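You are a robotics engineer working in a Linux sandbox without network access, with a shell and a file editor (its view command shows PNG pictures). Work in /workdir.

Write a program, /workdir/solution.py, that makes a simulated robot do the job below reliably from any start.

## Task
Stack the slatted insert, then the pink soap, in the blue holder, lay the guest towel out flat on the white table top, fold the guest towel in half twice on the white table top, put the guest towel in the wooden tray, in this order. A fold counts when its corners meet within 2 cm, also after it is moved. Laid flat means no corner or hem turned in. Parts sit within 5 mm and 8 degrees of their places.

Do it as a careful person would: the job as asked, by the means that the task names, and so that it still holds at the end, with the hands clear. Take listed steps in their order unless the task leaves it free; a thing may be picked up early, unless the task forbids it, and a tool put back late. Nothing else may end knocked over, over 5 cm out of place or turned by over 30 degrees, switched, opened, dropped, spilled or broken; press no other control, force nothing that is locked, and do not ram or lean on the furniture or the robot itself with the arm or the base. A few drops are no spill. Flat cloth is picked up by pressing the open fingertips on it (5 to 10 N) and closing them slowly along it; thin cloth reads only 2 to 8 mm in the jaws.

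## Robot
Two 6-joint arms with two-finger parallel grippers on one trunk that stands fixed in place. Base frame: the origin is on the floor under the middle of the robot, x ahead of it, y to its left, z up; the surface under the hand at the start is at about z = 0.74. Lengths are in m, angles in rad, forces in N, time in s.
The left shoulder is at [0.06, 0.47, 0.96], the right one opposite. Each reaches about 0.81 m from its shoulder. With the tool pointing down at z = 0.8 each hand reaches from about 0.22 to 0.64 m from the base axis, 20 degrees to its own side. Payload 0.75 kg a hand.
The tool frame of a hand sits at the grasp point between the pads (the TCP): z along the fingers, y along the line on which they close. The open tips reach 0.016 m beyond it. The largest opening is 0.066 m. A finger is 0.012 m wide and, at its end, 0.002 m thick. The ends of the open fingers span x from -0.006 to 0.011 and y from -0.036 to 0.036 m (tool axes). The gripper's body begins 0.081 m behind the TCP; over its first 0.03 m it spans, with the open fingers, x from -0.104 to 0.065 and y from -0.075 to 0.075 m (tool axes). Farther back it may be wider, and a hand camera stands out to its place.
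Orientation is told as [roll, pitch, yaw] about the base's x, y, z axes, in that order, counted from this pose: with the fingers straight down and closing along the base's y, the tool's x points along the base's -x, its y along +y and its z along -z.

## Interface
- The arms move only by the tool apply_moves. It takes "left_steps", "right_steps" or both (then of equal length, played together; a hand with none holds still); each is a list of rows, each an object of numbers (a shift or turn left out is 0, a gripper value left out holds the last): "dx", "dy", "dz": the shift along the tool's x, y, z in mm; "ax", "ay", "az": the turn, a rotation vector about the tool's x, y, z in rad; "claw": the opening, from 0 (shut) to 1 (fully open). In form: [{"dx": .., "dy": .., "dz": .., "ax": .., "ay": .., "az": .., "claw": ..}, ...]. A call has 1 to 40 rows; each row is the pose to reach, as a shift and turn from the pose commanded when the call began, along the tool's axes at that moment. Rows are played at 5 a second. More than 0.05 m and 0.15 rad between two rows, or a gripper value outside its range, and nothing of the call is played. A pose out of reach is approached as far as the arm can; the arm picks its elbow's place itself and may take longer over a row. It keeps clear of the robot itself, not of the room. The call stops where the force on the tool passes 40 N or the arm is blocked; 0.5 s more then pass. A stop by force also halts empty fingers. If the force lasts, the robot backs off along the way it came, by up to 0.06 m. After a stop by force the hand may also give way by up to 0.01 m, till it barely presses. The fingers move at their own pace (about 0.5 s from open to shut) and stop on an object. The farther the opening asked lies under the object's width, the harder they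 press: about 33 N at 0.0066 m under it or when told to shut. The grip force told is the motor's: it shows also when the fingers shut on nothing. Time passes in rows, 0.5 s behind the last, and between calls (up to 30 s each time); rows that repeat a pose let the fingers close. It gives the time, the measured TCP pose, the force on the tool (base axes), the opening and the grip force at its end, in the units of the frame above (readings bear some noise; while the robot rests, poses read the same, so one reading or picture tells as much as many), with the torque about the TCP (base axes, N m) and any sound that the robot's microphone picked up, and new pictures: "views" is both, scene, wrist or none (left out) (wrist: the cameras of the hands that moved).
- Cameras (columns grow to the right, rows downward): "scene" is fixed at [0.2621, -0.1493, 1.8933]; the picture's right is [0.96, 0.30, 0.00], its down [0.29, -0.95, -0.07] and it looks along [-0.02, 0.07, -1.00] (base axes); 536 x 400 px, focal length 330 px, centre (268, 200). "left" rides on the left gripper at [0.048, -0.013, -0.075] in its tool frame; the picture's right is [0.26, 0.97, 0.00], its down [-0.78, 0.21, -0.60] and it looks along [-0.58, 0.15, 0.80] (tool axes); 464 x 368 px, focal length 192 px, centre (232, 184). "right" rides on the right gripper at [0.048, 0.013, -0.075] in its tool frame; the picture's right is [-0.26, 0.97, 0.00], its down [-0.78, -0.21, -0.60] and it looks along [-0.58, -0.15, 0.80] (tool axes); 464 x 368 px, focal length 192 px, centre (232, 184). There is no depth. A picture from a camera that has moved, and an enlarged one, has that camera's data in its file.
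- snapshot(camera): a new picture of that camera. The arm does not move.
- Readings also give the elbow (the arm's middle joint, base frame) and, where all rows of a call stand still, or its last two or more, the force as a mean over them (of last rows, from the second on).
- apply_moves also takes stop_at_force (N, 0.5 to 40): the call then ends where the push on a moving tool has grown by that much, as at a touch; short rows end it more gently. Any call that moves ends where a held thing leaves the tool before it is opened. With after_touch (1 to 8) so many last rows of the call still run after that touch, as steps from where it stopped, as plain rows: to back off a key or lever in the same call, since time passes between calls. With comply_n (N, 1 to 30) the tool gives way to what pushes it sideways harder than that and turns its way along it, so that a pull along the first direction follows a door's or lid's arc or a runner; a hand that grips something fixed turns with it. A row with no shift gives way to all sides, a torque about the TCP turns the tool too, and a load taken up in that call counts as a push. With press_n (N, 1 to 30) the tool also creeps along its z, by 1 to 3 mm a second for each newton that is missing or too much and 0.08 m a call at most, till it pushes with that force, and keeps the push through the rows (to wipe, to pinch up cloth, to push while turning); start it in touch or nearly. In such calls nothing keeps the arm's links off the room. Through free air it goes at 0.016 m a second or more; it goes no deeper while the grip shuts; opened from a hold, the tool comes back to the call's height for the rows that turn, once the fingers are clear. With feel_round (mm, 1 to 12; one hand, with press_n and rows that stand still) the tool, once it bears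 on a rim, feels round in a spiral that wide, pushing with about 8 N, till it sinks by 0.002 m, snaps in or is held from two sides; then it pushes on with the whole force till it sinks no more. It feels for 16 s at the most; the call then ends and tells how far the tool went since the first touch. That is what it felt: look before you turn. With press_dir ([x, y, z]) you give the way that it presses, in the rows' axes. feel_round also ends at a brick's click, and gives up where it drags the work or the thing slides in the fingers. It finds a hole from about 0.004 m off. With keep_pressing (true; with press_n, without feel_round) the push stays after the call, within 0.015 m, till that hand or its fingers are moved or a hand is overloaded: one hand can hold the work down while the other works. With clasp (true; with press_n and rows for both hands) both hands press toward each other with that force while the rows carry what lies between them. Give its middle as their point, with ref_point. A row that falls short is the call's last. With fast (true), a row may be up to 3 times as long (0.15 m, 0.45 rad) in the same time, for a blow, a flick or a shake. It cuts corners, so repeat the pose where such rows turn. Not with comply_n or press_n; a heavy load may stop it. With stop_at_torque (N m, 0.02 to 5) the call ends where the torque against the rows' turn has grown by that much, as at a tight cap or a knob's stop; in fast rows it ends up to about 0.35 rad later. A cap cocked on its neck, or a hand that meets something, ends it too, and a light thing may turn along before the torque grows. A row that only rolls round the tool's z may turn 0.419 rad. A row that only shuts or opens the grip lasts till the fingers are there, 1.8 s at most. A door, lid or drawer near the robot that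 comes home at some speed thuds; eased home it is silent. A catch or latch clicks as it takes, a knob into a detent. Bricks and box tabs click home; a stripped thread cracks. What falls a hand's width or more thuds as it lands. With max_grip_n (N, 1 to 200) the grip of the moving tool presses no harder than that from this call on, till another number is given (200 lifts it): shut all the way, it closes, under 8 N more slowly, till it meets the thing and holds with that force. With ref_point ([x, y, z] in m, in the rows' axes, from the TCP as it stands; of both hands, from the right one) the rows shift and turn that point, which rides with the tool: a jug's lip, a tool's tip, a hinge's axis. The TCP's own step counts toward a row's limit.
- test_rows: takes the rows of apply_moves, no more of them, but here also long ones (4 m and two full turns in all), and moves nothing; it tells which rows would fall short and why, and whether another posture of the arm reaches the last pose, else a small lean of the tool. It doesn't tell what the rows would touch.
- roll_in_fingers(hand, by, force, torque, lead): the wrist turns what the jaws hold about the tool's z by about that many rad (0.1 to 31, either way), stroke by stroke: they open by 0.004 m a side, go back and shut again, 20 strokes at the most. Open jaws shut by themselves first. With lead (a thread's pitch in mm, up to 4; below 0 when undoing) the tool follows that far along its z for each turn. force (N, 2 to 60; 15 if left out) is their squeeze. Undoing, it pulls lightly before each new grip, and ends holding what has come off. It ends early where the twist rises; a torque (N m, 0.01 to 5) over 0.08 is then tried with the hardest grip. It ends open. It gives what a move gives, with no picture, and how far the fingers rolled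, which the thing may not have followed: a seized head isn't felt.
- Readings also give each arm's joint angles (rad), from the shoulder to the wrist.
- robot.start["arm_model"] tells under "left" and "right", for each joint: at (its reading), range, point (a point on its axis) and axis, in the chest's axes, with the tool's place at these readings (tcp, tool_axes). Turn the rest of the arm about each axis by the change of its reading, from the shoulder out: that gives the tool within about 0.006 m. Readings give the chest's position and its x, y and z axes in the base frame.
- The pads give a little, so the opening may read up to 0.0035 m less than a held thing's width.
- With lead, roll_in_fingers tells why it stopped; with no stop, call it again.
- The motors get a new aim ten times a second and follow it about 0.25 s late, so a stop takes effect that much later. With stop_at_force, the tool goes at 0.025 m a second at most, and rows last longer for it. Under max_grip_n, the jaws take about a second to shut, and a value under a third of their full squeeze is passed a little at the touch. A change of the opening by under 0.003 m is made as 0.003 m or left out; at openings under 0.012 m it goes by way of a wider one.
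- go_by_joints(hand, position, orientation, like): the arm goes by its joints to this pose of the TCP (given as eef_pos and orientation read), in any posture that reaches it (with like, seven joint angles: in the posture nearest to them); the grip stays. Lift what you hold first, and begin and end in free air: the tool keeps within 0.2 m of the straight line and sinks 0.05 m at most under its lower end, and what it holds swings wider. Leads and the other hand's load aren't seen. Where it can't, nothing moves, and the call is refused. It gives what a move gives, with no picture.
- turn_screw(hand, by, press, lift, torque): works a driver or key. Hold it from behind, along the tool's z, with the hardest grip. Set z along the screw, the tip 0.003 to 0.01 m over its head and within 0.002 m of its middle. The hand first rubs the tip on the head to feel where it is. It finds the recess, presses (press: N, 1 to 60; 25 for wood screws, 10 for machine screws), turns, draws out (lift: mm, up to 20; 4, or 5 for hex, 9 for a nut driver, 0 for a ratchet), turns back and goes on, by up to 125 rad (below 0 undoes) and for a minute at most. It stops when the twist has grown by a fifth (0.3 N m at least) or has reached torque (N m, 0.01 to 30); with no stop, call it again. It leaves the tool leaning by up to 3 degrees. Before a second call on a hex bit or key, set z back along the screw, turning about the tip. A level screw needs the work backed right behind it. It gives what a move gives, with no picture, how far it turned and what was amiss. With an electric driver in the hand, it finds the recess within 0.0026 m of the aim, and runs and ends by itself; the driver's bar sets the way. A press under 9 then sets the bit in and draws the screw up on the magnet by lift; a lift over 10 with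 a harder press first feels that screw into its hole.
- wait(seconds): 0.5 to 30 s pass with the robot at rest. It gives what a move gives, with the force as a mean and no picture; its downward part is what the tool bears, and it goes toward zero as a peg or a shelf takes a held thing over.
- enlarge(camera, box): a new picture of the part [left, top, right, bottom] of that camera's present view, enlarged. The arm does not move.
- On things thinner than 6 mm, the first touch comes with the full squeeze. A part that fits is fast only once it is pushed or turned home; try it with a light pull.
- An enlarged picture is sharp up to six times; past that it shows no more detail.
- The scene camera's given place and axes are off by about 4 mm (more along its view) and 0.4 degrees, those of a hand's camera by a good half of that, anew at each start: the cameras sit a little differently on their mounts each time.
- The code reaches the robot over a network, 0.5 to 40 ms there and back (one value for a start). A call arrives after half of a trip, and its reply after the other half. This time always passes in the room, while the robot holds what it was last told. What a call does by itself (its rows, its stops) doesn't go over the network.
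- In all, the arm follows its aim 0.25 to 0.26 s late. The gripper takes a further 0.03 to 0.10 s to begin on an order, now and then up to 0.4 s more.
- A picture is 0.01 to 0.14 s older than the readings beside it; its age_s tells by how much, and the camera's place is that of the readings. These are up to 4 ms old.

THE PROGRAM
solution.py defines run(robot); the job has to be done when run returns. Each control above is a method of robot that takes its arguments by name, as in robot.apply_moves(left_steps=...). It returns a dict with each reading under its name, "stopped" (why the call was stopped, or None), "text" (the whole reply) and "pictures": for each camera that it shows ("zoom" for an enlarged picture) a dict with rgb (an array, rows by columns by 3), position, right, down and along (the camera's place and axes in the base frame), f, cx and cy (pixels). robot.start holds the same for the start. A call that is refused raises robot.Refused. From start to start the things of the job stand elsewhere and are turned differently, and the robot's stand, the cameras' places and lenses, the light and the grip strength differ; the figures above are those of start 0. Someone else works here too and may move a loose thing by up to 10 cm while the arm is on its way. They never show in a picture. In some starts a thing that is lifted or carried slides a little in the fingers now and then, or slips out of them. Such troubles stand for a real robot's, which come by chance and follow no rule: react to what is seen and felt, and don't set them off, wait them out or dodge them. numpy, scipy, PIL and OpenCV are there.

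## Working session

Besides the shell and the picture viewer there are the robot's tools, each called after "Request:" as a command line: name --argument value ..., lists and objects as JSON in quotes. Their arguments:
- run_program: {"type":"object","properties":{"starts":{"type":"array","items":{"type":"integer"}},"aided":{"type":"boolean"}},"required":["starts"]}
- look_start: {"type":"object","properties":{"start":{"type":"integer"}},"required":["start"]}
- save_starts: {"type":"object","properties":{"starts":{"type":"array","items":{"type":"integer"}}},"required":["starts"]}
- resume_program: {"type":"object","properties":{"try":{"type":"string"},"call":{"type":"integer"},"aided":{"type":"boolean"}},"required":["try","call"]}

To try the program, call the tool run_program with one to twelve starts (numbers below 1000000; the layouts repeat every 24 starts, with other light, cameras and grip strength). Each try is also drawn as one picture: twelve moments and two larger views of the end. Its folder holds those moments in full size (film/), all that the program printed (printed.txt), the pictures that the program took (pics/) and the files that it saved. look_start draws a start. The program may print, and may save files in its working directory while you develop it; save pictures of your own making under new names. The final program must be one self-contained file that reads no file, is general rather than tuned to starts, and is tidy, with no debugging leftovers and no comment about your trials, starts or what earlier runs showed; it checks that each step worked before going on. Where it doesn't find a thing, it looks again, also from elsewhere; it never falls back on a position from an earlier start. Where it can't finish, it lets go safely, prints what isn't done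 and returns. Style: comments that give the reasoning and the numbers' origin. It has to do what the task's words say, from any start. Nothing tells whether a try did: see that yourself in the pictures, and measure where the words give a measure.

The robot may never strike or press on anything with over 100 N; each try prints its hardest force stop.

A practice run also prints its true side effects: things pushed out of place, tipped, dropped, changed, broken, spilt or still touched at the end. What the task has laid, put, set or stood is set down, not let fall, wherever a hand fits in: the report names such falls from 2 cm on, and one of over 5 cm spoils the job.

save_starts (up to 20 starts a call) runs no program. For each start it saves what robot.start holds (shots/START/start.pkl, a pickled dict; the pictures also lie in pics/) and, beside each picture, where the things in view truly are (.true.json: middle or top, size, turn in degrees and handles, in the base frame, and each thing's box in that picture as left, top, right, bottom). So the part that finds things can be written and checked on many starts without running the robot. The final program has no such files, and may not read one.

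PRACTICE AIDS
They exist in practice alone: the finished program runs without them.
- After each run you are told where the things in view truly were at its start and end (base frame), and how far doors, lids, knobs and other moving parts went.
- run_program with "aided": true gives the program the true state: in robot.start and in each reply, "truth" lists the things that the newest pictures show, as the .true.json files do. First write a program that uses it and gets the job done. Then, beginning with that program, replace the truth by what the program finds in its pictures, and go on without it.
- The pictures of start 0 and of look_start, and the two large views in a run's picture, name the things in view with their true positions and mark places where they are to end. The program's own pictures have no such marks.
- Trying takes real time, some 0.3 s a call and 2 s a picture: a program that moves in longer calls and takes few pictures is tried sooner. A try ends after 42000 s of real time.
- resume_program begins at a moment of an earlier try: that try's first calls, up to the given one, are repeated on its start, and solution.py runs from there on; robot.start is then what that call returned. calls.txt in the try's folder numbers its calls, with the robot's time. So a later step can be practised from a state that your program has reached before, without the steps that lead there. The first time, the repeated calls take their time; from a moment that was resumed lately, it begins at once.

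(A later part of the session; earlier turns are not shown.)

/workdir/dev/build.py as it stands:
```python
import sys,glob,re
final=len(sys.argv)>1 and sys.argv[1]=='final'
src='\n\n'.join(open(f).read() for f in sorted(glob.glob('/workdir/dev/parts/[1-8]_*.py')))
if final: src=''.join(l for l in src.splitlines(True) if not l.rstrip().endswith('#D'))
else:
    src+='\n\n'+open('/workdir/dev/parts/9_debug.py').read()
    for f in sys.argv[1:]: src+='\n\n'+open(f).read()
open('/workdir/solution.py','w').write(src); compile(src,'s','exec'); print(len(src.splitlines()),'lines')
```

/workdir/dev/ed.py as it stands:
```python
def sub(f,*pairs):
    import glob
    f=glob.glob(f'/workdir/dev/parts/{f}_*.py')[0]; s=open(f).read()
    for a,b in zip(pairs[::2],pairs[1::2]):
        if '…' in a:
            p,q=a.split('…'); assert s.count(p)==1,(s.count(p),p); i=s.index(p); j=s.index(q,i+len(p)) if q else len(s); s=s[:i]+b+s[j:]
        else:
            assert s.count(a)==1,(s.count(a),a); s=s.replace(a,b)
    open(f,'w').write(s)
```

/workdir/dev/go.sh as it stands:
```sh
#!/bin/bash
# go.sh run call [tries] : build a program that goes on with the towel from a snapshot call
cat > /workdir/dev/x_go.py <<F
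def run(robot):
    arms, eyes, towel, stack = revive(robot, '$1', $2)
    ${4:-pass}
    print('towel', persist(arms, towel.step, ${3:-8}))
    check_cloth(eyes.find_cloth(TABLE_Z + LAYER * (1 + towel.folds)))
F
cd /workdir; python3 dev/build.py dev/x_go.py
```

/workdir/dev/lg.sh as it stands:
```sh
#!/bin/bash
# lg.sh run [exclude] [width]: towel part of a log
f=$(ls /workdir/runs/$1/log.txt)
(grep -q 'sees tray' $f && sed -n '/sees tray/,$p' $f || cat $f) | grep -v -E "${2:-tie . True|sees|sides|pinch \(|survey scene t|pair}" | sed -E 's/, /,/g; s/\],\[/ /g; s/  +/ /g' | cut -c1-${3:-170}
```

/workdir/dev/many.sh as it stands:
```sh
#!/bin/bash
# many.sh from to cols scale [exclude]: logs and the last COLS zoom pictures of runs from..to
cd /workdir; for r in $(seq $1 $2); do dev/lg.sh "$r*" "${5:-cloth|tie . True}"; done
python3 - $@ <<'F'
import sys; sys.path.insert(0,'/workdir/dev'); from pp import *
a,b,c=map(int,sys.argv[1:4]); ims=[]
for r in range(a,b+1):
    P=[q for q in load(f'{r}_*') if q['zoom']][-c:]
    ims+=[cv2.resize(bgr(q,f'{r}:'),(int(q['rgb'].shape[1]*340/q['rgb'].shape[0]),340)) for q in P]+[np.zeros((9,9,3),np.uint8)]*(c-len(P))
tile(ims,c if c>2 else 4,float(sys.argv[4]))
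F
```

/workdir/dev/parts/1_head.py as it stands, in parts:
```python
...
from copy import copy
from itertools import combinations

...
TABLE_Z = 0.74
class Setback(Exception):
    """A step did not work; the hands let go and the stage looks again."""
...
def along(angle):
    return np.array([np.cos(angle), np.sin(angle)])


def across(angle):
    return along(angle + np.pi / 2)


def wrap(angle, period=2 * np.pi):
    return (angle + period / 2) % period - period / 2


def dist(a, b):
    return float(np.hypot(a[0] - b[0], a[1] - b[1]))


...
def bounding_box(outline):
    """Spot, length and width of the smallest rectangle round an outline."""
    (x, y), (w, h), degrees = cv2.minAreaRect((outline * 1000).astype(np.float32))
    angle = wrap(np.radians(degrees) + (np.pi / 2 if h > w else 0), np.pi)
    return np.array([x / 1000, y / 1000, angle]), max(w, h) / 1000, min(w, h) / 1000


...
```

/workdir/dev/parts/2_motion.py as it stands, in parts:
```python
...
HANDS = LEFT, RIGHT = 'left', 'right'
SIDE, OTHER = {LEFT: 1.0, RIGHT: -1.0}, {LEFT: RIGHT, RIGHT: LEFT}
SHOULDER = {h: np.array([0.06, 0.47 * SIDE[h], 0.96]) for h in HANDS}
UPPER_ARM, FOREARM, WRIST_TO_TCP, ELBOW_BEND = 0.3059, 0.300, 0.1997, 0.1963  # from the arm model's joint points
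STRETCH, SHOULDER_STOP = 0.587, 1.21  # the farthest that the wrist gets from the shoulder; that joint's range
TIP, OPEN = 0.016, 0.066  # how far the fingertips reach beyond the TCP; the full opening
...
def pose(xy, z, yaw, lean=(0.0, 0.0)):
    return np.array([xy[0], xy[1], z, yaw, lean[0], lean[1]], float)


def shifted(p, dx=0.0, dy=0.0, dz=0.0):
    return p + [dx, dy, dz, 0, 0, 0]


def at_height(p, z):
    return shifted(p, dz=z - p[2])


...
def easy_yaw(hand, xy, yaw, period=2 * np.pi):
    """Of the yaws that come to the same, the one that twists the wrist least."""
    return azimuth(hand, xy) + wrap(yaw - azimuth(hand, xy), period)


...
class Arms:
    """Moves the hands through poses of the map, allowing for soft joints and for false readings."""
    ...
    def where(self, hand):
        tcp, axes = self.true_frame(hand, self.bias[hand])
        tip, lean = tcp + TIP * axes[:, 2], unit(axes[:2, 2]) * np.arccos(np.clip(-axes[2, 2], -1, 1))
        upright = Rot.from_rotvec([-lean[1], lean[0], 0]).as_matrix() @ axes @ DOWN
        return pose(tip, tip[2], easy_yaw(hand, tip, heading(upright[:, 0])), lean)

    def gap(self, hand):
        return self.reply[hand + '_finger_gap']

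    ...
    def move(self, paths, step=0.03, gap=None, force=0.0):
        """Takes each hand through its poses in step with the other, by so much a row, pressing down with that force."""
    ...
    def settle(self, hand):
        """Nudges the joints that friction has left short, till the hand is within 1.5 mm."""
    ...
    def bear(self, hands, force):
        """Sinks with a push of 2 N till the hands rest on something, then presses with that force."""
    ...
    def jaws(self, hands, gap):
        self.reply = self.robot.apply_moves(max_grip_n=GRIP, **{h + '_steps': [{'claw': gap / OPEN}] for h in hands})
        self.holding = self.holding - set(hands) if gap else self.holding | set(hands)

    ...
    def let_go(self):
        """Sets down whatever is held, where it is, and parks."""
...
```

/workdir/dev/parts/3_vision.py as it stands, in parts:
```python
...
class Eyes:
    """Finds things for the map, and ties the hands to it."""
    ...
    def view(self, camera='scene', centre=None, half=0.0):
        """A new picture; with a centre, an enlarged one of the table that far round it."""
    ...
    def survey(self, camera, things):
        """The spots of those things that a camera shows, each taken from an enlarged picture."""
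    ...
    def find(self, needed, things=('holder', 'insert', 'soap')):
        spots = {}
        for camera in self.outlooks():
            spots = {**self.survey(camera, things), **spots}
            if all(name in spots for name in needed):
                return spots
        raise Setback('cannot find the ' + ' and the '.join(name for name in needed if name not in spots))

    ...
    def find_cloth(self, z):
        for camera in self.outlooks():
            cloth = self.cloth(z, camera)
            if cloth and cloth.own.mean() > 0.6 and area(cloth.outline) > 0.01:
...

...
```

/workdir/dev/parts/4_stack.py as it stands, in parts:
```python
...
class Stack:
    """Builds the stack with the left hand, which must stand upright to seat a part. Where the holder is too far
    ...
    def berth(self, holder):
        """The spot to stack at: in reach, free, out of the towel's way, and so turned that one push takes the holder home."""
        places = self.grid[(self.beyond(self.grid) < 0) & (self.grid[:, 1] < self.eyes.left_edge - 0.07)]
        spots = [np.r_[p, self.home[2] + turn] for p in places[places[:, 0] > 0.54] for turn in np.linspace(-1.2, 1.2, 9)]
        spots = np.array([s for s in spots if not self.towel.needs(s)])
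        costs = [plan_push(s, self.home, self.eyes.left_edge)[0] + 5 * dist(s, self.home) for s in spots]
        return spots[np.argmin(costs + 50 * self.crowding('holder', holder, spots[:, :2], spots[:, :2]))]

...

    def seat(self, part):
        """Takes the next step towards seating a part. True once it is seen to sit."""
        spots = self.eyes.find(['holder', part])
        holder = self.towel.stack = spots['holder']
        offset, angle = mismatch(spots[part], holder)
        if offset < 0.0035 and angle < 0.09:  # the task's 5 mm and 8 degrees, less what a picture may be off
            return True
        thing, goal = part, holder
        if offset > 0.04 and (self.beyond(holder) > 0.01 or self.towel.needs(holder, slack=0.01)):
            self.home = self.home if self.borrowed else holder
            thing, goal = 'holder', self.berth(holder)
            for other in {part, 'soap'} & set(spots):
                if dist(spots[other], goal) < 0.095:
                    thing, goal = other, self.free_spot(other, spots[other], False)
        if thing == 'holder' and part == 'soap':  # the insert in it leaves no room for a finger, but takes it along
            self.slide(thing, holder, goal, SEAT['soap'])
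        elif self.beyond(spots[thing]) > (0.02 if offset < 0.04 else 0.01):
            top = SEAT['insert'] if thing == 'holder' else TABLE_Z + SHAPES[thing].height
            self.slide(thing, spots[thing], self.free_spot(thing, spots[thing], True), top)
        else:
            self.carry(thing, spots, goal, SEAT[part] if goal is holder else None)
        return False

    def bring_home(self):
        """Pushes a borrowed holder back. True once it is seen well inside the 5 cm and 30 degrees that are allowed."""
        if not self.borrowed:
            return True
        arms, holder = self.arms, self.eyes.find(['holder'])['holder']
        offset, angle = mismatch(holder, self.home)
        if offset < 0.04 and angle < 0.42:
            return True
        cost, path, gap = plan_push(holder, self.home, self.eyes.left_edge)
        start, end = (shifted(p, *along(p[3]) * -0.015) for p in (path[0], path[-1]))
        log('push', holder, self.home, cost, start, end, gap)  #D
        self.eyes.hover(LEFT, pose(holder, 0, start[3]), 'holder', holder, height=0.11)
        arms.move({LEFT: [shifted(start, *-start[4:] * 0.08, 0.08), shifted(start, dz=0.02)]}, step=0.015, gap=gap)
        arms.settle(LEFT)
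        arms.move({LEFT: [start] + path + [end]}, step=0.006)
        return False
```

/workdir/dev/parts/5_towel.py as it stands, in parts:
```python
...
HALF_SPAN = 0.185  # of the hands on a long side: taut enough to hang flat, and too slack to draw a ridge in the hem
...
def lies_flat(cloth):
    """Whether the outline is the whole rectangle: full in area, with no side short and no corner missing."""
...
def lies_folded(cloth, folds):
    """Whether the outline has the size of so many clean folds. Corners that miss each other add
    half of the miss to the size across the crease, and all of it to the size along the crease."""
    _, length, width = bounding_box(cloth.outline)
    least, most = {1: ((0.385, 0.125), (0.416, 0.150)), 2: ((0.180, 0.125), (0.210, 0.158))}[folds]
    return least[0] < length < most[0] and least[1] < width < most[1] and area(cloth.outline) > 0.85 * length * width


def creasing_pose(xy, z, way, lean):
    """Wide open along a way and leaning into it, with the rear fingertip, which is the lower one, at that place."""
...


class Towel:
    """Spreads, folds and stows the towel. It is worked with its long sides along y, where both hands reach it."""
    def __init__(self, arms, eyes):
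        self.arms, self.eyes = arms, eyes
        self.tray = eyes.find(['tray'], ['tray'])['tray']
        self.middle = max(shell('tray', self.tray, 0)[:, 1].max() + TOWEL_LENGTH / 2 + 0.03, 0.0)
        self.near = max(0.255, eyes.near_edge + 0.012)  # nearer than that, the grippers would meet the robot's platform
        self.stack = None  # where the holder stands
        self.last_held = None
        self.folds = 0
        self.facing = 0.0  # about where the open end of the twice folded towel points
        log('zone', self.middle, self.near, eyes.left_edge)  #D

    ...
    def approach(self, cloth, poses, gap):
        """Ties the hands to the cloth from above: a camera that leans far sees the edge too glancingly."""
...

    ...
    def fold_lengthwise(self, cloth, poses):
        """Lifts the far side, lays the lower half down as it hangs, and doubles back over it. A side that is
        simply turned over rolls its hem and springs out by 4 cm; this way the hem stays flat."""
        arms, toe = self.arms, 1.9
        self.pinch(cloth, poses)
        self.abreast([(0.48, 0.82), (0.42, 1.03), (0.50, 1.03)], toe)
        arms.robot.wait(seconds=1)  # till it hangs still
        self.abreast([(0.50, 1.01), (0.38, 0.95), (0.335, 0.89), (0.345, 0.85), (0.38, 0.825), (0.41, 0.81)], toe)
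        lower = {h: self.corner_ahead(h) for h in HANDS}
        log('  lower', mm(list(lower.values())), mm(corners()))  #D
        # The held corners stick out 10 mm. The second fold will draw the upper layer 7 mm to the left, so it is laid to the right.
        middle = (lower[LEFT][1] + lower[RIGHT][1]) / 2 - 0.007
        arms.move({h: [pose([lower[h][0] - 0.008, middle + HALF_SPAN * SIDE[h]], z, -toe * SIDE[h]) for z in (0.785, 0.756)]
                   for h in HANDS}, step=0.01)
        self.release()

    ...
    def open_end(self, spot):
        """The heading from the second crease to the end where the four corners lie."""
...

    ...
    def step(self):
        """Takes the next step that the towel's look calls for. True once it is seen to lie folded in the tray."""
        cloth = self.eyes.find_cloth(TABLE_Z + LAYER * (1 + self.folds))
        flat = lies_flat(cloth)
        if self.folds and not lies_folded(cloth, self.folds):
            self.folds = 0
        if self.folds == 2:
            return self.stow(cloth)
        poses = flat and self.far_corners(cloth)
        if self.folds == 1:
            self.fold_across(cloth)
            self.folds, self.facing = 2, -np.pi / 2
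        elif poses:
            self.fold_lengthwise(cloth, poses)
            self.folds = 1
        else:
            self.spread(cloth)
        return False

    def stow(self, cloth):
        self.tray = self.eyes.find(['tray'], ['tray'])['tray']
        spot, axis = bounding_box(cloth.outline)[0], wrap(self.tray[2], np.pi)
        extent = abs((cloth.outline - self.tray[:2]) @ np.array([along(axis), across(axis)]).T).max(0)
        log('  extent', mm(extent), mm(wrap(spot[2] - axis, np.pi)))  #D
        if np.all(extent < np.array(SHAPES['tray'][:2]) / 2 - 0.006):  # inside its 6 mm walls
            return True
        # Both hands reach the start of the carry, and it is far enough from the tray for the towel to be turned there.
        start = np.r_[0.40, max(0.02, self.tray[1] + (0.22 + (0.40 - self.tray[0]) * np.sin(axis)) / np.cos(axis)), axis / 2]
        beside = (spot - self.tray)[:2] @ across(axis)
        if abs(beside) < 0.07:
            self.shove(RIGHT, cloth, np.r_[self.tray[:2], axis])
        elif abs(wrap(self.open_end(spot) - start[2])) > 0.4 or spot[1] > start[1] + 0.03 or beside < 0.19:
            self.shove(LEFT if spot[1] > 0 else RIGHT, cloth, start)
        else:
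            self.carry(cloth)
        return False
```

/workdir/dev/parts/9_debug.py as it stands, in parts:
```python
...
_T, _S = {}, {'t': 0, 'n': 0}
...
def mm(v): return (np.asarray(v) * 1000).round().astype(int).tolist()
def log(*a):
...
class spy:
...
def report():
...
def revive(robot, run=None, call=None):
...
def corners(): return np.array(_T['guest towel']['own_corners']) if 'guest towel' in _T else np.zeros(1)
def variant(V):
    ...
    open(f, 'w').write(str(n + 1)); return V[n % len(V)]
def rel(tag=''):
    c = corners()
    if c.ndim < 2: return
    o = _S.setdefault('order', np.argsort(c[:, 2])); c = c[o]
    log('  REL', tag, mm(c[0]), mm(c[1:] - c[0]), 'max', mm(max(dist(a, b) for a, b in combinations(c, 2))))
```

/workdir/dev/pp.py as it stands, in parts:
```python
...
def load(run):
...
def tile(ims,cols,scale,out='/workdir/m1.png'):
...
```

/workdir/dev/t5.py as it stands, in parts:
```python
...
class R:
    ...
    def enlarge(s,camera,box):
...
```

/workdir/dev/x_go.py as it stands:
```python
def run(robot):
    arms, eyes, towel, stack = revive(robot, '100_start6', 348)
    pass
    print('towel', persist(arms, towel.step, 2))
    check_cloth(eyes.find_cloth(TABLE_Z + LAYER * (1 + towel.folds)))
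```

Request:
resume_program --try "120_start6" --call 404 --aided true

```text
start 6: the program ran to its end; ended at 604 s after 31 calls; force stops 0; side effects: none; picture: runs/130_start6/film.png
truly, at the start (base frame, m): soap holder middle [0.526, 0.171, 0.748], turned 62.0 degrees; slatted insert middle [0.624, 0.336, 0.748], turned 39.0 degrees; guest soap middle [0.545, -0.054, 0.753], turned -126.0 degrees; guest towel middle [0.297, 0.215, 0.758], its own corners [[0.284, 0.311, 0.743], [0.249, 0.185, 0.743], [0.359, 0.044, 0.743], [0.371, 0.322, 0.743]], 34% lying open; white table top top [0.52, -0.12, 0.74], turned -90.0 degrees; towel tray top [0.433, -0.378, 0.746], turned -89.0 degrees; wooden tray middle [0.433, -0.378, 0.751], turned -89.0 degrees
truly, at the end (base frame, m): soap holder middle [0.566, 0.427, 0.748], turned 63.0 degrees; slatted insert middle [0.566, 0.427, 0.754], turned 63.0 degrees; guest soap middle [0.566, 0.426, 0.776], turned 63.0 degrees; guest towel middle [0.436, -0.369, 0.76], its own corners [[0.526, -0.293, 0.752], [0.525, -0.302, 0.766], [0.532, -0.305, 0.76], [0.526, -0.31, 0.755]], 27% lying open; white table top top [0.52, -0.12, 0.74], turned -90.0 degrees; towel tray top [0.433, -0.378, 0.746], turned -89.0 degrees
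```

Request:
resume_program --try "120_start6" --call 404 --aided true

```text
start 6: the program ran to its end; ended at 604 s after 31 calls; force stops 0; side effects: none; picture: runs/131_start6/film.png
truly, at the start (base frame, m): soap holder middle [0.526, 0.171, 0.748], turned 62.0 degrees; slatted insert middle [0.624, 0.336, 0.748], turned 39.0 degrees; guest soap middle [0.545, -0.054, 0.753], turned -126.0 degrees; guest towel middle [0.297, 0.215, 0.758], its own corners [[0.284, 0.311, 0.743], [0.249, 0.185, 0.743], [0.359, 0.044, 0.743], [0.371, 0.322, 0.743]], 34% lying open; white table top top [0.52, -0.12, 0.74], turned -90.0 degrees; towel tray top [0.433, -0.378, 0.746], turned -89.0 degrees; wooden tray middle [0.433, -0.378, 0.751], turned -89.0 degrees
truly, at the end (base frame, m): soap holder middle [0.566, 0.427, 0.748], turned 63.0 degrees; slatted insert middle [0.566, 0.427, 0.754], turned 63.0 degrees; guest soap middle [0.566, 0.426, 0.776], turned 63.0 degrees; guest towel middle [0.438, -0.373, 0.76], its own corners [[0.53, -0.298, 0.752], [0.527, -0.306, 0.766], [0.535, -0.309, 0.761], [0.529, -0.314, 0.755]], 26% lying open; white table top top [0.52, -0.12, 0.74], turned -90.0 degrees; towel tray top [0.433, -0.378, 0.746], turned -89.0 degrees
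```

Request:
resume_program --try "122_start6" --call 431 --aided true

```text
start 6: the program ran to its end; ended at 642 s after 31 calls; force stops 0; side effects: none; picture: runs/132_start6/film.png
truly, at the start (base frame, m): soap holder middle [0.526, 0.171, 0.748], turned 62.0 degrees; slatted insert middle [0.624, 0.336, 0.748], turned 39.0 degrees; guest soap middle [0.545, -0.054, 0.753], turned -126.0 degrees; guest towel middle [0.297, 0.215, 0.758], its own corners [[0.284, 0.311, 0.743], [0.249, 0.185, 0.743], [0.359, 0.044, 0.743], [0.371, 0.322, 0.743]], 34% lying open; white table top top [0.52, -0.12, 0.74], turned -90.0 degrees; towel tray top [0.433, -0.378, 0.746], turned -89.0 degrees; wooden tray middle [0.433, -0.378, 0.751], turned -89.0 degrees
truly, at the end (base frame, m): soap holder middle [0.566, 0.427, 0.748], turned 63.0 degrees; slatted insert middle [0.566, 0.427, 0.754], turned 63.0 degrees; guest soap middle [0.566, 0.426, 0.776], turned 63.0 degrees; guest towel middle [0.434, -0.301, 0.756], its own corners [[0.396, -0.123, 0.746], [0.533, -0.315, 0.754], [0.547, -0.325, 0.749], [0.394, -0.126, 0.751]], 42% lying open; white table top top [0.52, -0.12, 0.74], turned -90.0 degrees; towel tray top [0.433, -0.378, 0.746], turned -89.0 degrees
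```

Request:
resume_program --try "122_start6" --call 431 --aided true

```text
start 6: the program ran to its end; ended at 643 s after 31 calls; force stops 0; side effects: none; picture: runs/133_start6/film.png
truly, at the start (base frame, m): soap holder middle [0.526, 0.171, 0.748], turned 62.0 degrees; slatted insert middle [0.624, 0.336, 0.748], turned 39.0 degrees; guest soap middle [0.545, -0.054, 0.753], turned -126.0 degrees; guest towel middle [0.297, 0.215, 0.758], its own corners [[0.284, 0.311, 0.743], [0.249, 0.185, 0.743], [0.359, 0.044, 0.743], [0.371, 0.322, 0.743]], 34% lying open; white table top top [0.52, -0.12, 0.74], turned -90.0 degrees; towel tray top [0.433, -0.378, 0.746], turned -89.0 degrees; wooden tray middle [0.433, -0.378, 0.751], turned -89.0 degrees
truly, at the end (base frame, m): soap holder middle [0.566, 0.427, 0.748], turned 63.0 degrees; slatted insert middle [0.566, 0.427, 0.754], turned 63.0 degrees; guest soap middle [0.566, 0.426, 0.776], turned 63.0 degrees; guest towel middle [0.435, -0.369, 0.76], its own corners [[0.533, -0.298, 0.752], [0.522, -0.309, 0.765], [0.54, -0.326, 0.76], [0.533, -0.313, 0.755]], 27% lying open; white table top top [0.52, -0.12, 0.74], turned -90.0 degrees; towel tray top [0.433, -0.378, 0.746], turned -89.0 degrees
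```

```bash
cd /workdir && dev/many.sh 129 133 5 0.55 'cloth|tie . True|survey'
```

```text
0/0 (0,0.9,0.004)
408/568 REL [488,98,744] [[-3,2,6 1,9,12 -6,7,18]] max 9
419/581 z 1 [2,-1,-4,3,6,1]
420/581 REL out g49.8 [488,98,744] [[-3,2,6 1,9,12 -6,7,18]] max 9
421/582 at [9,-6,0,-21,18,-6]
422/582 REL in g49.8 [488,98,744] [[-3,2,6 1,10,12 -6,7,18]] max 10
427/586 REL shut g8.4 [490,91,744] [[-3,2,5 1,9,11 -5,7,17]] max 9
429/590 REL drag g6.1 [532,-121,743] [[-3,2,6 3,9,11 -4,9,17]] max 10
435/603 REL end [535,-297,752] [[3,-17,3 9,-11,8 1,-7,13]] max 17
0/0 (0,0.9,0.01)
408/568 REL [488,98,744] [[-3,2,6 1,9,12 -6,7,18]] max 9
419/581 z 1 [2,-1,-3,8,5,-4]
420/581 REL out g50.2 [488,98,744] [[-3,2,6 1,9,12 -6,7,18]] max 9
421/582 at [11,-7,1,-19,24,-3]
422/582 REL in g50.2 [488,98,744] [[-3,2,6 1,10,11 -5,7,18]] max 10
427/587 REL shut g10.3 [488,93,744] [[-3,2,5 1,9,11 -6,7,17]] max 9
429/591 REL drag g8.4 [522,-118,744] [[-3,-1,5 2,6,11 -4,6,17]] max 9
435/604 REL end [526,-293,752] [[0,-17,3 6,-12,8 -1,-9,14]] max 17
0/0 (0,0.9,0.016)
408/568 REL [488,98,744] [[-3,2,6 1,9,12 -6,7,18]] max 9
419/581 z 1 [0,-1,-4,12,-2,-1]
420/581 REL out g50.2 [488,98,744] [[-3,2,6 1,9,12 -6,7,18]] max 9
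421/583 at [12,-6,1,-18,24,-2]
422/583 REL in g49.8 [489,99,744] [[-3,1,5 0,9,11 -6,7,17]] max 9
427/587 REL shut g10.6 [488,97,744] [[-3,1,5 1,9,11 -6,6,17]] max 9
429/591 REL drag g9.1 [526,-128,743] [[-3,2,6 2,9,11 -5,9,17]] max 10
435/604 REL end [530,-298,752] [[-1,-16,3 5,-11,9 -3,-8,14]] max 16
0/0 (1,0.9,0.004)
435/606 REL [494,97,746] [[-3,2,5 2,-12,9 -14,6,13]] max 24
446/619 z -1 [3,-1,-5,2,9,-2]
447/619 REL out g50.2 [494,97,746] [[-3,2,5 2,-12,9 -14,6,13]] max 24
448/621 at [10,-7,0,-23,23,3]
449/621 REL in g49.8 [494,97,746] [[-3,2,5 2,-12,9 -14,6,13]] max 24
454/625 REL shut g5.3 [496,92,745] [[-3,2,5 2,-13,10 -15,1,16]] max 22
456/629 REL drag g4.9 [425,58,746] [[-3,-2,5 116,-201,-3 105,-186,2]] max 232
462/642 REL end [396,-123,746] [[-2,-3,5 151,-202,3 137,-192,8]] max 252
0/0 (1,0.9,0.01)
435/606 REL [494,97,746] [[-3,2,5 2,-12,9 -14,6,13]] max 24
446/619 z -1 [1,-2,-6,7,4,-4]
447/619 REL out g50.2 [494,97,746] [[-3,2,5 2,-12,9 -14,6,13]] max 24
448/621 at [13,-8,0,-22,25,0]
449/621 REL in g49.8 [494,97,746] [[-3,2,5 2,-12,9 -14,6,13]] max 24
454/625 REL shut g9.1 [495,90,745] [[-3,2,6 2,-13,10 -16,3,15]] max 24
456/630 REL drag g8.4 [527,-124,745] [[-3,2,5 1,-13,10 -13,5,14]] max 23
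462/643 REL end [533,-298,752] [[0,-15,3 7,-28,8 -11,-11,13]] max 29
```

View /workdir/m1.png

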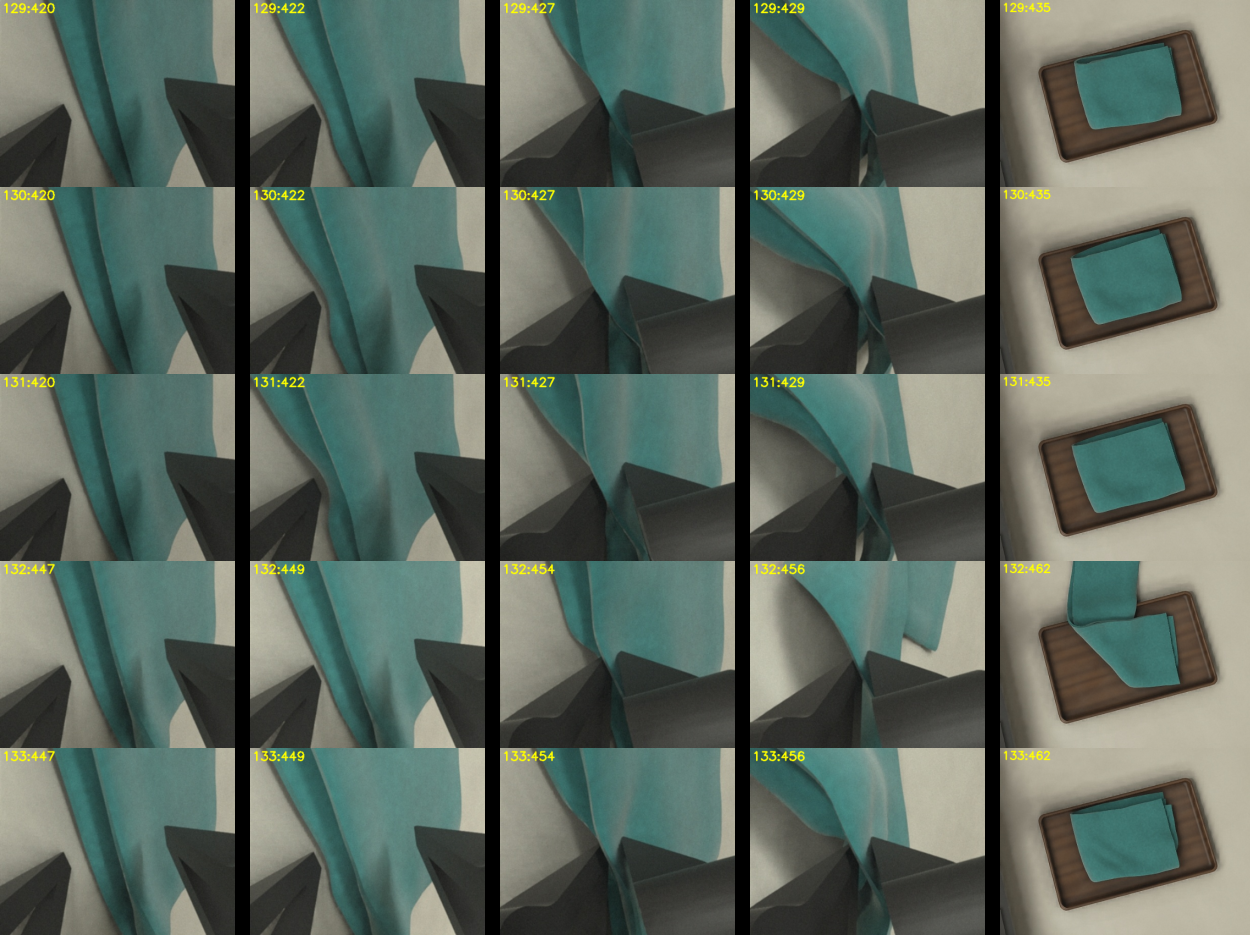

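```bash
cd /workdir && grep cloth runs/130_start6/log.txt | cut -c1-200; cat > dev/x7.py <<'E'
V = [(0, .9, .012)]
def run(robot):
    q, lean, x = v = variant(V); log(v); R = RIGHT; op, off = .05, .015
    arms, eyes, towel, stack = revive(robot, *[('120_start6', 404), ('122_start6', 431)][q])
    cloth = eyes.find_cloth(TABLE_Z + .015); rel()
    def tell(t, pic=True):
        arms.robot.enlarge(camera=R, box=[60, 30, 400, 290]); eyes.view('scene', arms.aim[R][:2] + [0, .07], .13); rel(t + ' g%.1f' % (arms.gap(R) * 1000) + str(mm(arms.where(R)[:3])))
    spot, _, width = bounding_box(cloth.outline); end = towel.open_end(spot); way = end + np.pi / 2; u = along(way)
    crease = spot[:2] - u * width / 2 + along(end) * off
    def S(s, z, gap): half = gap / 2 + .002; return pose(crease + u * (s + half * np.cos(lean)), z + half * np.sin(lean), way - np.pi / 2, u * lean)
    out = S(-.012, TABLE_Z + .005, op)
    arms.move({R: pose(out, 0.92, out[3], out[4:] / 3)})
    towel.approach(cloth, {R: out}, op)
    arms.move({R: shifted(out, dz=.025)}, step=.015); arms.move({R: out}, step=0.006); arms.settle(R)
    arms.bear([R], 0.5); z = TABLE_Z + .005 + arms.aim[R][2] - out[2]
    arms.move({R: S(x, z, op)}, step=0.005)
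    for g in (.038, .026, .016): arms.move({R: S(x, z + .002, g)}, step=0.003, gap=g)
    arms.jaws([R], 0.); tell('shut')
    tray = towel.tray; axis = wrap(tray[2], np.pi); square = axis + np.pi / 2
    def T(a, b, z, t): return pose(tray[:2] + along(axis) * a + across(axis) * b, z, t - np.pi / 2, along(t) * lean)
    zc = .805
    arms.move({R: [at_height(arms.aim[R], zc), T(off, .16, zc, square)]}, step=.015); tell('drag')
    for b in (.06, .03, .0, -.02, -.04):
        arms.move({R: T(off, b, zc - .003, square)}, step=.012); tell(str(b))
    arms.move({R: T(off, -.06, .772, square)}, step=.012); tell('down')
    arms.jaws([R], .035); tell('open')
E
python3 dev/build.py dev/x7.py
```

```text
408/568 cloth 0.262 [403, 24, 21] [203, 149] TRUE 0.26 [[488, 98, 744], [482, 105, 762], [489, 107, 756], [485, 100, 750]]
1327 lines
```

Request:
resume_program --try "120_start6" --call 404 --aided true

```text
start 6: the program ran to its end; ended at 599 s after 46 calls; force stops 0; side effects: towel tray is still touched; guest towel is still touched; picture: runs/134_start6/film.png
truly, at the start (base frame, m): soap holder middle [0.526, 0.171, 0.748], turned 62.0 degrees; slatted insert middle [0.624, 0.336, 0.748], turned 39.0 degrees; guest soap middle [0.545, -0.054, 0.753], turned -126.0 degrees; guest towel middle [0.297, 0.215, 0.758], its own corners [[0.284, 0.311, 0.743], [0.249, 0.185, 0.743], [0.359, 0.044, 0.743], [0.371, 0.322, 0.743]], 34% lying open; white table top top [0.52, -0.12, 0.74], turned -90.0 degrees; towel tray top [0.433, -0.378, 0.746], turned -89.0 degrees; wooden tray middle [0.433, -0.378, 0.751], turned -89.0 degrees
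truly, at the end (base frame, m): soap holder middle [0.566, 0.427, 0.748], turned 63.0 degrees; slatted insert middle [0.566, 0.427, 0.754], turned 63.0 degrees; guest soap middle [0.566, 0.426, 0.776], turned 63.0 degrees; guest towel middle [0.44, -0.383, 0.76], its own corners [[0.531, -0.308, 0.752], [0.529, -0.316, 0.765], [0.536, -0.32, 0.76], [0.53, -0.324, 0.755]], 26% lying open; white table top top [0.52, -0.12, 0.74], turned -90.0 degrees; towel tray top [0.433, -0.378, 0.746], turned -89.0 degrees; wooden tray middle [0.433, -0.378, 0.751], turned -89.0 degrees
```

```bash
cd /workdir && dev/lg.sh '134*' 'tie . True|survey'; python3 - <<'F'
import sys; sys.path.insert(0,'/workdir/dev'); from pp import *
P=[q for q in load('134_*') if q['zoom']][-18:]
f=lambda q:cv2.resize(bgr(q),(400,320))
W=[f(q) for q in P if q['cam']!='scene'][1:]; S=[f(q) for q in P if q['cam']=='scene'][1:]
tile(W[:4]+S[:4]+W[4:]+S[4:],4,.75)
F
```

```text
0/0 (0,0.9,0.012)
408/568 cloth 0.262 [403,24,21] [203,149] TRUE 0.26 [[488,98,744 482,105,762 489,107,756 485,100,750]]
408/568 REL [488,98,744] [[-3,2,6 1,9,12 -6,7,18]] max 9
426/586 REL shut g10.6[416,-31,750] [487,94,744] [[-3,2,5 1,9,11 -5,7,17]] max 9
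429/590 REL drag g8.7[451,-230,800] [525,-122,744] [[-3,-1,5 2,7,11 -4,7,17]] max 9
432/593 REL 0.06 g8.7[451,-328,798] [526,-204,744] [[-3,-12,5 1,-4,8 -5,-3,14]] max 12
435/594 REL 0.03 g8.7[456,-357,801] [529,-227,746] [[-2,-15,5 4,-10,7 -2,-8,14]] max 15
438/595 REL 0.0 g8.7[457,-387,800] [532,-263,765] [[-2,-18,9 5,-16,15 -2,-14,20]] max 18
441/596 REL -0.02 g8.7[457,-409,800] [532,-290,765] [[-2,-12,-5 5,-7,1 -2,-3,5]] max 12
444/597 REL -0.04 g8.7[456,-428,801] [531,-302,751] [[-2,-17,4 5,-13,9 -1,-8,14]] max 17
447/598 REL down g8.7[458,-449,771] [531,-308,752] [[-1,-17,3 5,-12,8 -2,-9,13]] max 17
450/600 REL open g34.6[458,-449,770] [531,-308,752] [[-1,-16,3 5,-12,8 -2,-8,13]] max 16
```

View /workdir/m1.png

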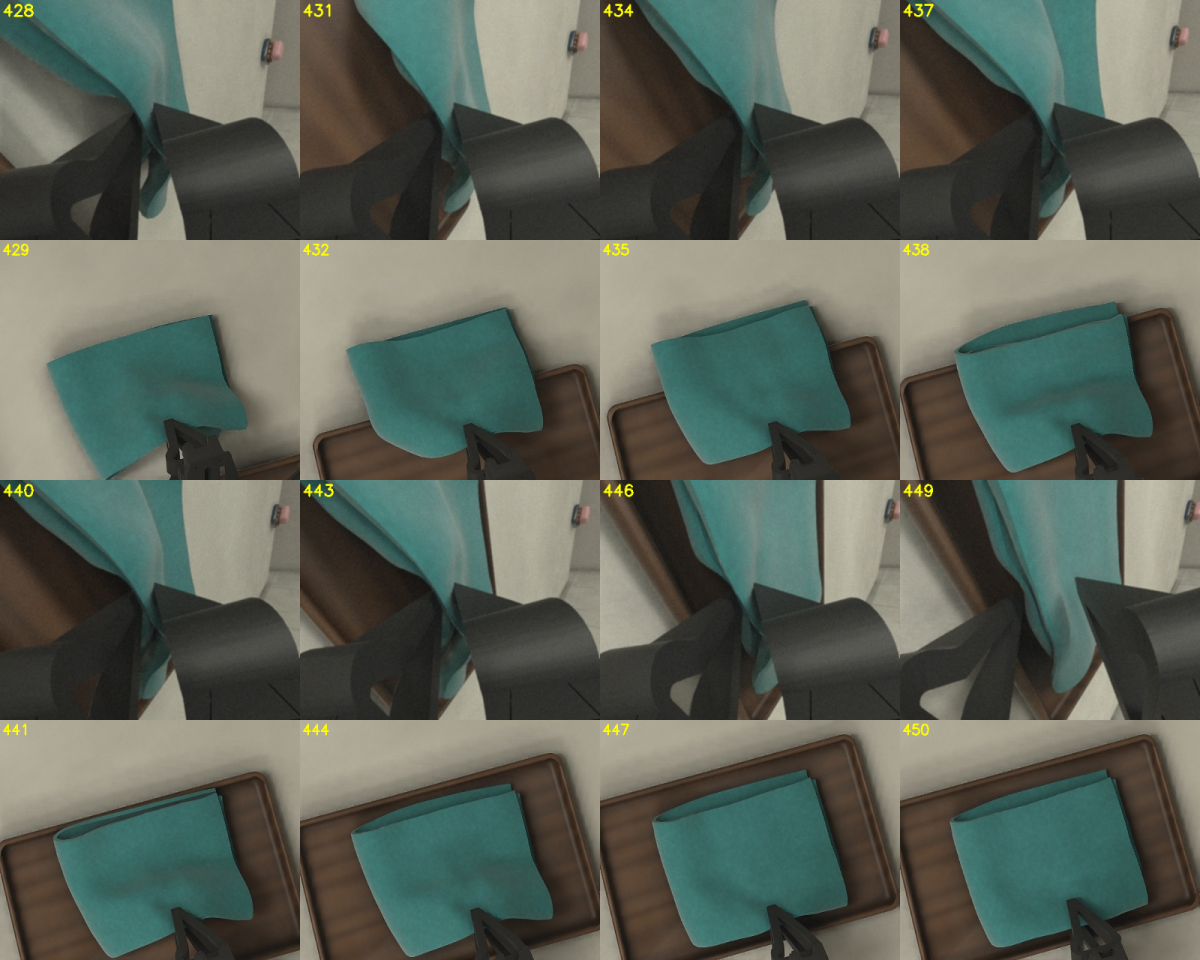

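```bash
cd /workdir
cd dev && python3 - <<'E'
from ed import sub
sub(5,'def creasing_pose(xy, z, way, lean):…class Towel:','''def nipping_pose(xy, z, way, gap):
    """Pointing along a way as flatly as the gripper's body allows, one finger over the other, with the lower tip at that place."""
    half, lean = gap / 2 + 0.002, 0.9
    return pose(xy + along(way) * half * np.cos(lean), z + half * np.sin(lean), way - np.pi / 2, along(way) * lean)


''',
'    def carry(self, cloth):…    def step(self):','''    def nip(self, cloth, crease, way):
        """Slides the lower finger under the two creases and brings the upper one down on them."""
        arms, gap = self.arms, 0.05
        before = nipping_pose(crease - along(way) * 0.012, TABLE_Z + 0.005, way, gap)
        arms.move({RIGHT: pose(before, 0.92, before[3], before[4:] / 3)})
        self.approach(cloth, {RIGHT: before}, gap)
        arms.move({RIGHT: shifted(before, dz=0.025)}, step=0.015)
        arms.move({RIGHT: before}, step=0.006)
        arms.settle(RIGHT)
        arms.bear([RIGHT], 0.5)
        table = TABLE_Z + 0.005 + arms.aim[RIGHT][2] - before[2]
        for depth in (0.016, 0.028):
            inside = crease + along(way) * depth
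            arms.move({RIGHT: nipping_pose(inside, table, way, gap)}, step=0.005, gap=gap)
            for narrower in (0.038, 0.026, 0.016):  # by stages, so that the lower tip stays where it is
                arms.move({RIGHT: nipping_pose(inside, table + 0.002, way, narrower)}, step=0.003, gap=narrower)
            arms.jaws([RIGHT], 0.0)
            log('  nip', arms.gap(RIGHT) * 1000)  #D
            if arms.gap(RIGHT) > 0.0075:  # one crease reads 5 mm, both read 9 to 11
                return
        raise Setback('the jaws did not take all four layers')

    def carry(self, cloth):
        """Draws the towel by its creased long side low over the tray's rim; lifted clear, it would sag and bunch."""
        arms, (spot, _, width) = self.arms, bounding_box(cloth.outline)
        end, ahead = self.open_end(spot), 0.015  # the open end drags more, so the grip is that much nearer to it
        self.nip(cloth, spot[:2] - across(end) * width / 2 + along(end) * ahead, end + np.pi / 2)
        arms.move({RIGHT: at_height(arms.aim[RIGHT], 0.805)}, step=0.015)
        self.tray = self.eyes.survey('scene', ['tray']).get('tray', self.tray)  # it may have been moved meanwhile
        axis = wrap(self.tray[2], np.pi)

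        def over_tray(leftward, z, lean=0.9):
            return pose(self.tray[:2] + along(axis) * ahead + across(axis) * leftward, z, axis, across(axis) * lean)

        arms.move({RIGHT: over_tray(0.17, 0.805)}, step=0.015)
        log('  nip', arms.gap(RIGHT) * 1000)  #D
        if arms.gap(RIGHT) < 0.0055:
            raise Setback('the towel has slipped')
        arms.move({RIGHT: [over_tray(-0.03, 0.80), over_tray(-0.06, 0.775, 0.7)]}, step=0.012)
        arms.jaws([RIGHT], 0.03)
        arms.move({RIGHT: [over_tray(-0.08, 0.80, 0.7), over_tray(-0.10, 0.88, 0.4)]}, step=0.015)

''',
"""        # Both hands reach the start of the carry, and it is far enough from the tray for the towel to be turned there.
        start = np.r_[0.40, max(0.02, self.tray[1] + (0.22 + (0.40 - self.tray[0]) * np.sin(axis)) / np.cos(axis)), axis / 2]
""","""        # Both hands reach the start of the carry, and the flat-lying gripper, 15 cm long, fits between towel and tray.
        start = np.r_[0.40, max(0.04, self.tray[1] + (0.34 + (0.40 - self.tray[0]) * np.sin(axis)) / np.cos(axis)), axis / 2]
""",
"or beside < 0.19:","or beside < 0.31:",
"""        arms.move({h: [pose([lower[h][0] - 0.008, middle + HALF_SPAN * SIDE[h]], z, -toe * SIDE[h]) for z in (0.785, 0.756)]
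                   for h in HANDS}, step=0.01)""","""        # The carry will draw the lower right corner out by 18 mm, so the one on it is laid half of that beyond it.
        x = {LEFT: lower[LEFT][0] - 0.008, RIGHT: lower[RIGHT][0] - 0.008 + 0.009}
        arms.move({h: [pose([x[h], middle + HALF_SPAN * SIDE[h]], z, -toe * SIDE[h]) for z in (0.785, 0.756)] for h in HANDS}, step=0.01)""",
"{1: ((0.385, 0.125), (0.416, 0.150)), 2: ((0.180, 0.125), (0.210, 0.158))}","{1: ((0.385, 0.125), (0.416, 0.155)), 2: ((0.180, 0.125), (0.215, 0.165))}",
"""        self.tray = eyes.find(['tray'], ['tray'])['tray']
        self.middle""","""        self.tray = eyes.find(['tray'], ['tray'])['tray']
        self.middle""",
"""        flat = lies_flat(cloth)
""","""        flat = lies_flat(cloth)
        rel(self.folds)  #D
""")
sub(4,'def plan_push(holder, home, left_edge):…class Stack:','''def astray(shift, turn):
    """The cost of a holder that stands so far from home: 1 for about half of the 5 cm or 30 degrees allowed."""
    return (shift / 0.025) ** 2 + (wrap(turn, np.pi) / 0.2) ** 2


def plan_push(holder, home, left_edge, spare=0.0):
    """The best single push towards home, with both fingertips square against one side: its cost, poses and opening.
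    The holder follows the hand along an arc, or aslant, as long as the line of force runs between the fingertips."""
    lean = 0.4  # the fingers widen upwards; leaning, they stay off the soap
    side, slant, turn, length = (g.reshape(-1, 1) for g in np.meshgrid(
        range(4), np.linspace(-0.4, 0.4, 9), np.linspace(-1.2, 1.2, 25), dist(holder, home) * np.linspace(0.3, 1.1, 9)))
    depth, gap = np.where(side % 2, 0.033, 0.046), np.where(side % 2, 0.054, 0.040)  # the flat part of each side
    line = depth * np.tan(abs(slant)) + 0.04 ** 2 * abs(turn) / length  # its friction acts about 4 cm from its middle
    share = np.linspace(0, 1, 7)
    first = holder[2] + side * np.pi / 2
    middles = holder[:2, None, None] + along(first + slant + turn * share / 2) * length * share * np.sinc(turn * share / 2 / np.pi)
    yaws = first + turn * share
    fingers = middles - along(yaws) * (depth + 0.005)
    wrists = fingers - along(yaws) * ((WRIST_TO_TCP + TIP) * np.sin(lean) + 0.015 * (share == 0))
    wall = left_edge + 0.075  # the wall is 14 cm beyond the table, and the wrist 5 cm thick
    barred = (np.hypot(*wrists - SHOULDER[LEFT][:2, None, None]) > STRETCH + 0.012 - spare) | (wrists[1] > wall - spare)
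    strain = line[:, 0] / (gap[:, 0] / 2 - 0.006)
    costs = astray(np.hypot(*middles[..., -1] - home[:2, None]), holder[2] + turn[:, 0] - home[2]) + strain ** 2
    costs[barred.any(1) | (strain > 1)] = np.inf
    k = np.argmin(costs)
    unwound = yaws[k] - yaws[k, 0] + easy_yaw(LEFT, holder, yaws[k, 0])
    return costs[k], [pose(xy, TABLE_Z + 0.008, yaw, along(yaw) * lean) for xy, yaw in zip(fingers[:, k].T, unwound)], gap[k, 0]


''',
"plan_push(s, self.home, self.eyes.left_edge)[0]","plan_push(s, self.home, self.eyes.left_edge, spare=0.025)[0]",
"""        start, end = (shifted(p, *along(p[3]) * -0.015)""","""        if cost > astray(offset, angle):
            raise Setback('no push would bring the holder nearer to where it stood')
        start, end = (shifted(p, *along(p[3]) * -0.015)""",
"""        arms.move({LEFT: [start] + path + [end]}, step=0.006)
""","""        arms.move({LEFT: [start] + path + [end, shifted(end, *-end[4:] * 0.05, 0.05)]}, step=0.006)
""")
open('parts/6_main.py','w').write('''# ------------------------------------------------------------------ the job

def persist(arms, step, tries):
    """Repeats a step till it sees its work done."""
    for _ in range(tries):
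        try:
            if step():
                return True
        except (Setback, arms.robot.Refused) as setback:
            print('Setback:', setback)
            log('SETBACK', setback)  #D
            arms.let_go()
    return False


def work(arms):
    """Does the stages in their order, and gives the names of those that are not done."""
    eyes = Eyes(arms)
    towel = Towel(arms, eyes)
    stack = Stack(arms, eyes, towel)
    _S.update(arms=arms, objs=[eyes, towel, stack])  #D
    stages = [('the insert in the holder', lambda: stack.seat('insert'), 12),
              ('the soap on the insert', lambda: stack.seat('soap'), 12),
              ('sighting the tray', towel.sight_tray, 4),
              ('the towel laid out, folded twice and in the tray', towel.step, 30)]
    undone = [name for name, *_ in dropwhile(lambda stage: persist(arms, *stage[1:]), stages)]
    report()  #D
    if not persist(arms, stack.bring_home, 4):
        undone.append('the holder back where it stood')
    report()  #D
    if not undone and not persist(arms, lambda: stack.seat('soap', 0.0047), 4):
        undone.append('the soap still in its place')
    return undone


def run(robot):
    robot = spy(robot)  #D
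    arms = Arms(robot)
    try:
        undone = work(arms)
    except (Setback, robot.Refused) as setback:
        undone = [f'the job ({setback})']
    arms.let_go()
    print('Not done: ' + '; '.join(undone) if undone else 'Done.')
''')
sub(1,'from itertools import combinations','from itertools import combinations, dropwhile')
sub(4,"def seat(self, part):","def seat(self, part, play=0.0035):","if offset < 0.0035 and angle < 0.09:","if offset < play and angle < play * 26:")
sub(9,"def rel(tag=''):…","""def rel(tag=''):
    c = corners()
    if c.ndim < 2 or tag == 0: return
    if tag == 1:
        c = c[np.argsort(c[:, 1])]; r, l = (p[np.argsort(p[:, 2])] for p in (c[:2], c[2:])); log('  FOLD1 right', mm(r[1] - r[0]), 'left', mm(l[1] - l[0])); return
    c = c[np.argsort(c[:, 2])]
    log('  REL', tag, mm(c[0]), mm(c[1:] - c[0]), 'max', mm(max(dist(a, b) for a, b in combinations(c, 2))))
""")
E
./go.sh 099_start6 323 7
```

```text
1343 lines
```

Request:
resume_program --try "099_start6" --call 323 --aided true

```text
start 6: the program ran to its end; ended at 608 s after 114 calls; force stops 0; side effects: none; picture: runs/135_start6/film.png
truly, at the start (base frame, m): soap holder middle [0.526, 0.171, 0.748], turned 62.0 degrees; slatted insert middle [0.624, 0.336, 0.748], turned 39.0 degrees; guest soap middle [0.545, -0.054, 0.753], turned -126.0 degrees; guest towel middle [0.297, 0.215, 0.758], its own corners [[0.284, 0.311, 0.743], [0.249, 0.185, 0.743], [0.359, 0.044, 0.743], [0.371, 0.322, 0.743]], 34% lying open; white table top top [0.52, -0.12, 0.74], turned -90.0 degrees; towel tray top [0.433, -0.378, 0.746], turned -89.0 degrees; wooden tray middle [0.433, -0.378, 0.751], turned -89.0 degrees
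truly, at the end (base frame, m): soap holder middle [0.566, 0.427, 0.748], turned 63.0 degrees; slatted insert middle [0.566, 0.427, 0.754], turned 63.0 degrees; guest soap middle [0.566, 0.426, 0.776], turned 63.0 degrees; guest towel middle [0.433, -0.374, 0.758], its own corners [[0.529, -0.325, 0.749], [0.524, -0.303, 0.764], [0.535, -0.306, 0.759], [0.527, -0.32, 0.754]], 27% lying open; white table top top [0.52, -0.12, 0.74], turned -90.0 degrees; towel tray top [0.433, -0.378, 0.746], turned -89.0 degrees
towel True
```

```bash
cd /workdir && dev/lg.sh '135*'; python3 -c "
import cv2; a=cv2.imread('runs/135_start6/film.png'); print(a.shape); h=a.shape[0]; cv2.imwrite('m1.png',a[int(h*.58):])"
```

```text
327/466 cloth 0.985 [400,3,-1557] [401,283] TRUE 1.0 [[253,-186,743 247,200,743 522,212,743 527,-187,743]]
338/482 gaps [27,23]
343/490 lower [[472,191 461,-202]] [[452,-196,748 464,200,748 402,198,811 404,-178,810]]
350/501 cloth 0.501 [399,-5,1560] [403,146] TRUE 0.51 [[452,-198,744 464,200,747 459,192,751 462,-191,753]]
350/501 FOLD1 right [10,7,9] left [-5,-8,4]
361/517 gaps [114]
364/520 cloth 0.443 [391,326,-1531] [432,144] TRUE 0.41 [[453,121,743 391,489,803 396,490,814 462,128,752]]
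364/520 end [404,113] -1.565 0.011
371/533 cloth 0.271 [400,202,-1485] [206,154] TRUE 0.28 [[452,119,743 472,124,758 476,119,751 462,125,747]]
371/533 REL 2 [452,119,743] [[10,6,4 24,0,8 20,5,15]] max 24
373/533 extent [113,699] -1494
388/554 cloth 0.268 [407,46,-24] [202,156] TRUE 0.27 [[491,104,743 488,124,758 494,127,751 486,114,747]]
388/554 REL 2 [491,104,743] [[-5,10,4 3,23,8 -3,20,15]] max 23
390/554 extent [133,515] -33
407/574 nip 9.9
411/578 nip 9.1
417/590 cloth 0.265 [456,-402,-69] [203,152] TRUE 0.27 [[543,-344,749 541,-322,764 551,-326,759 542,-340,754]]
417/590 REL 2 [543,-344,749] [[-1,4,5 8,18,10 -2,22,15]] max 22
419/590 extent [121,94] -79
433/608 cloth 0.267 [444,-391,10] [205,155] TRUE 0.27 [[529,-325,749 524,-303,764 535,-306,759 527,-320,754]]
433/608 REL 2 [529,-325,749] [[-2,5,5 6,19,10 -5,22,15]] max 23
435/608 extent [105,81] 1
437/608 cloth 0.267 [444,-391,10] [205,155] TRUE 0.27 [[529,-325,749 524,-303,764 535,-306,759 527,-320,754]]
437/608 cloth 0.267 [444,-391,10] [205,155] TRUE 0.27 [[529,-325,749 524,-303,764 535,-306,759 527,-320,754]]
(1000, 1280, 3)
```

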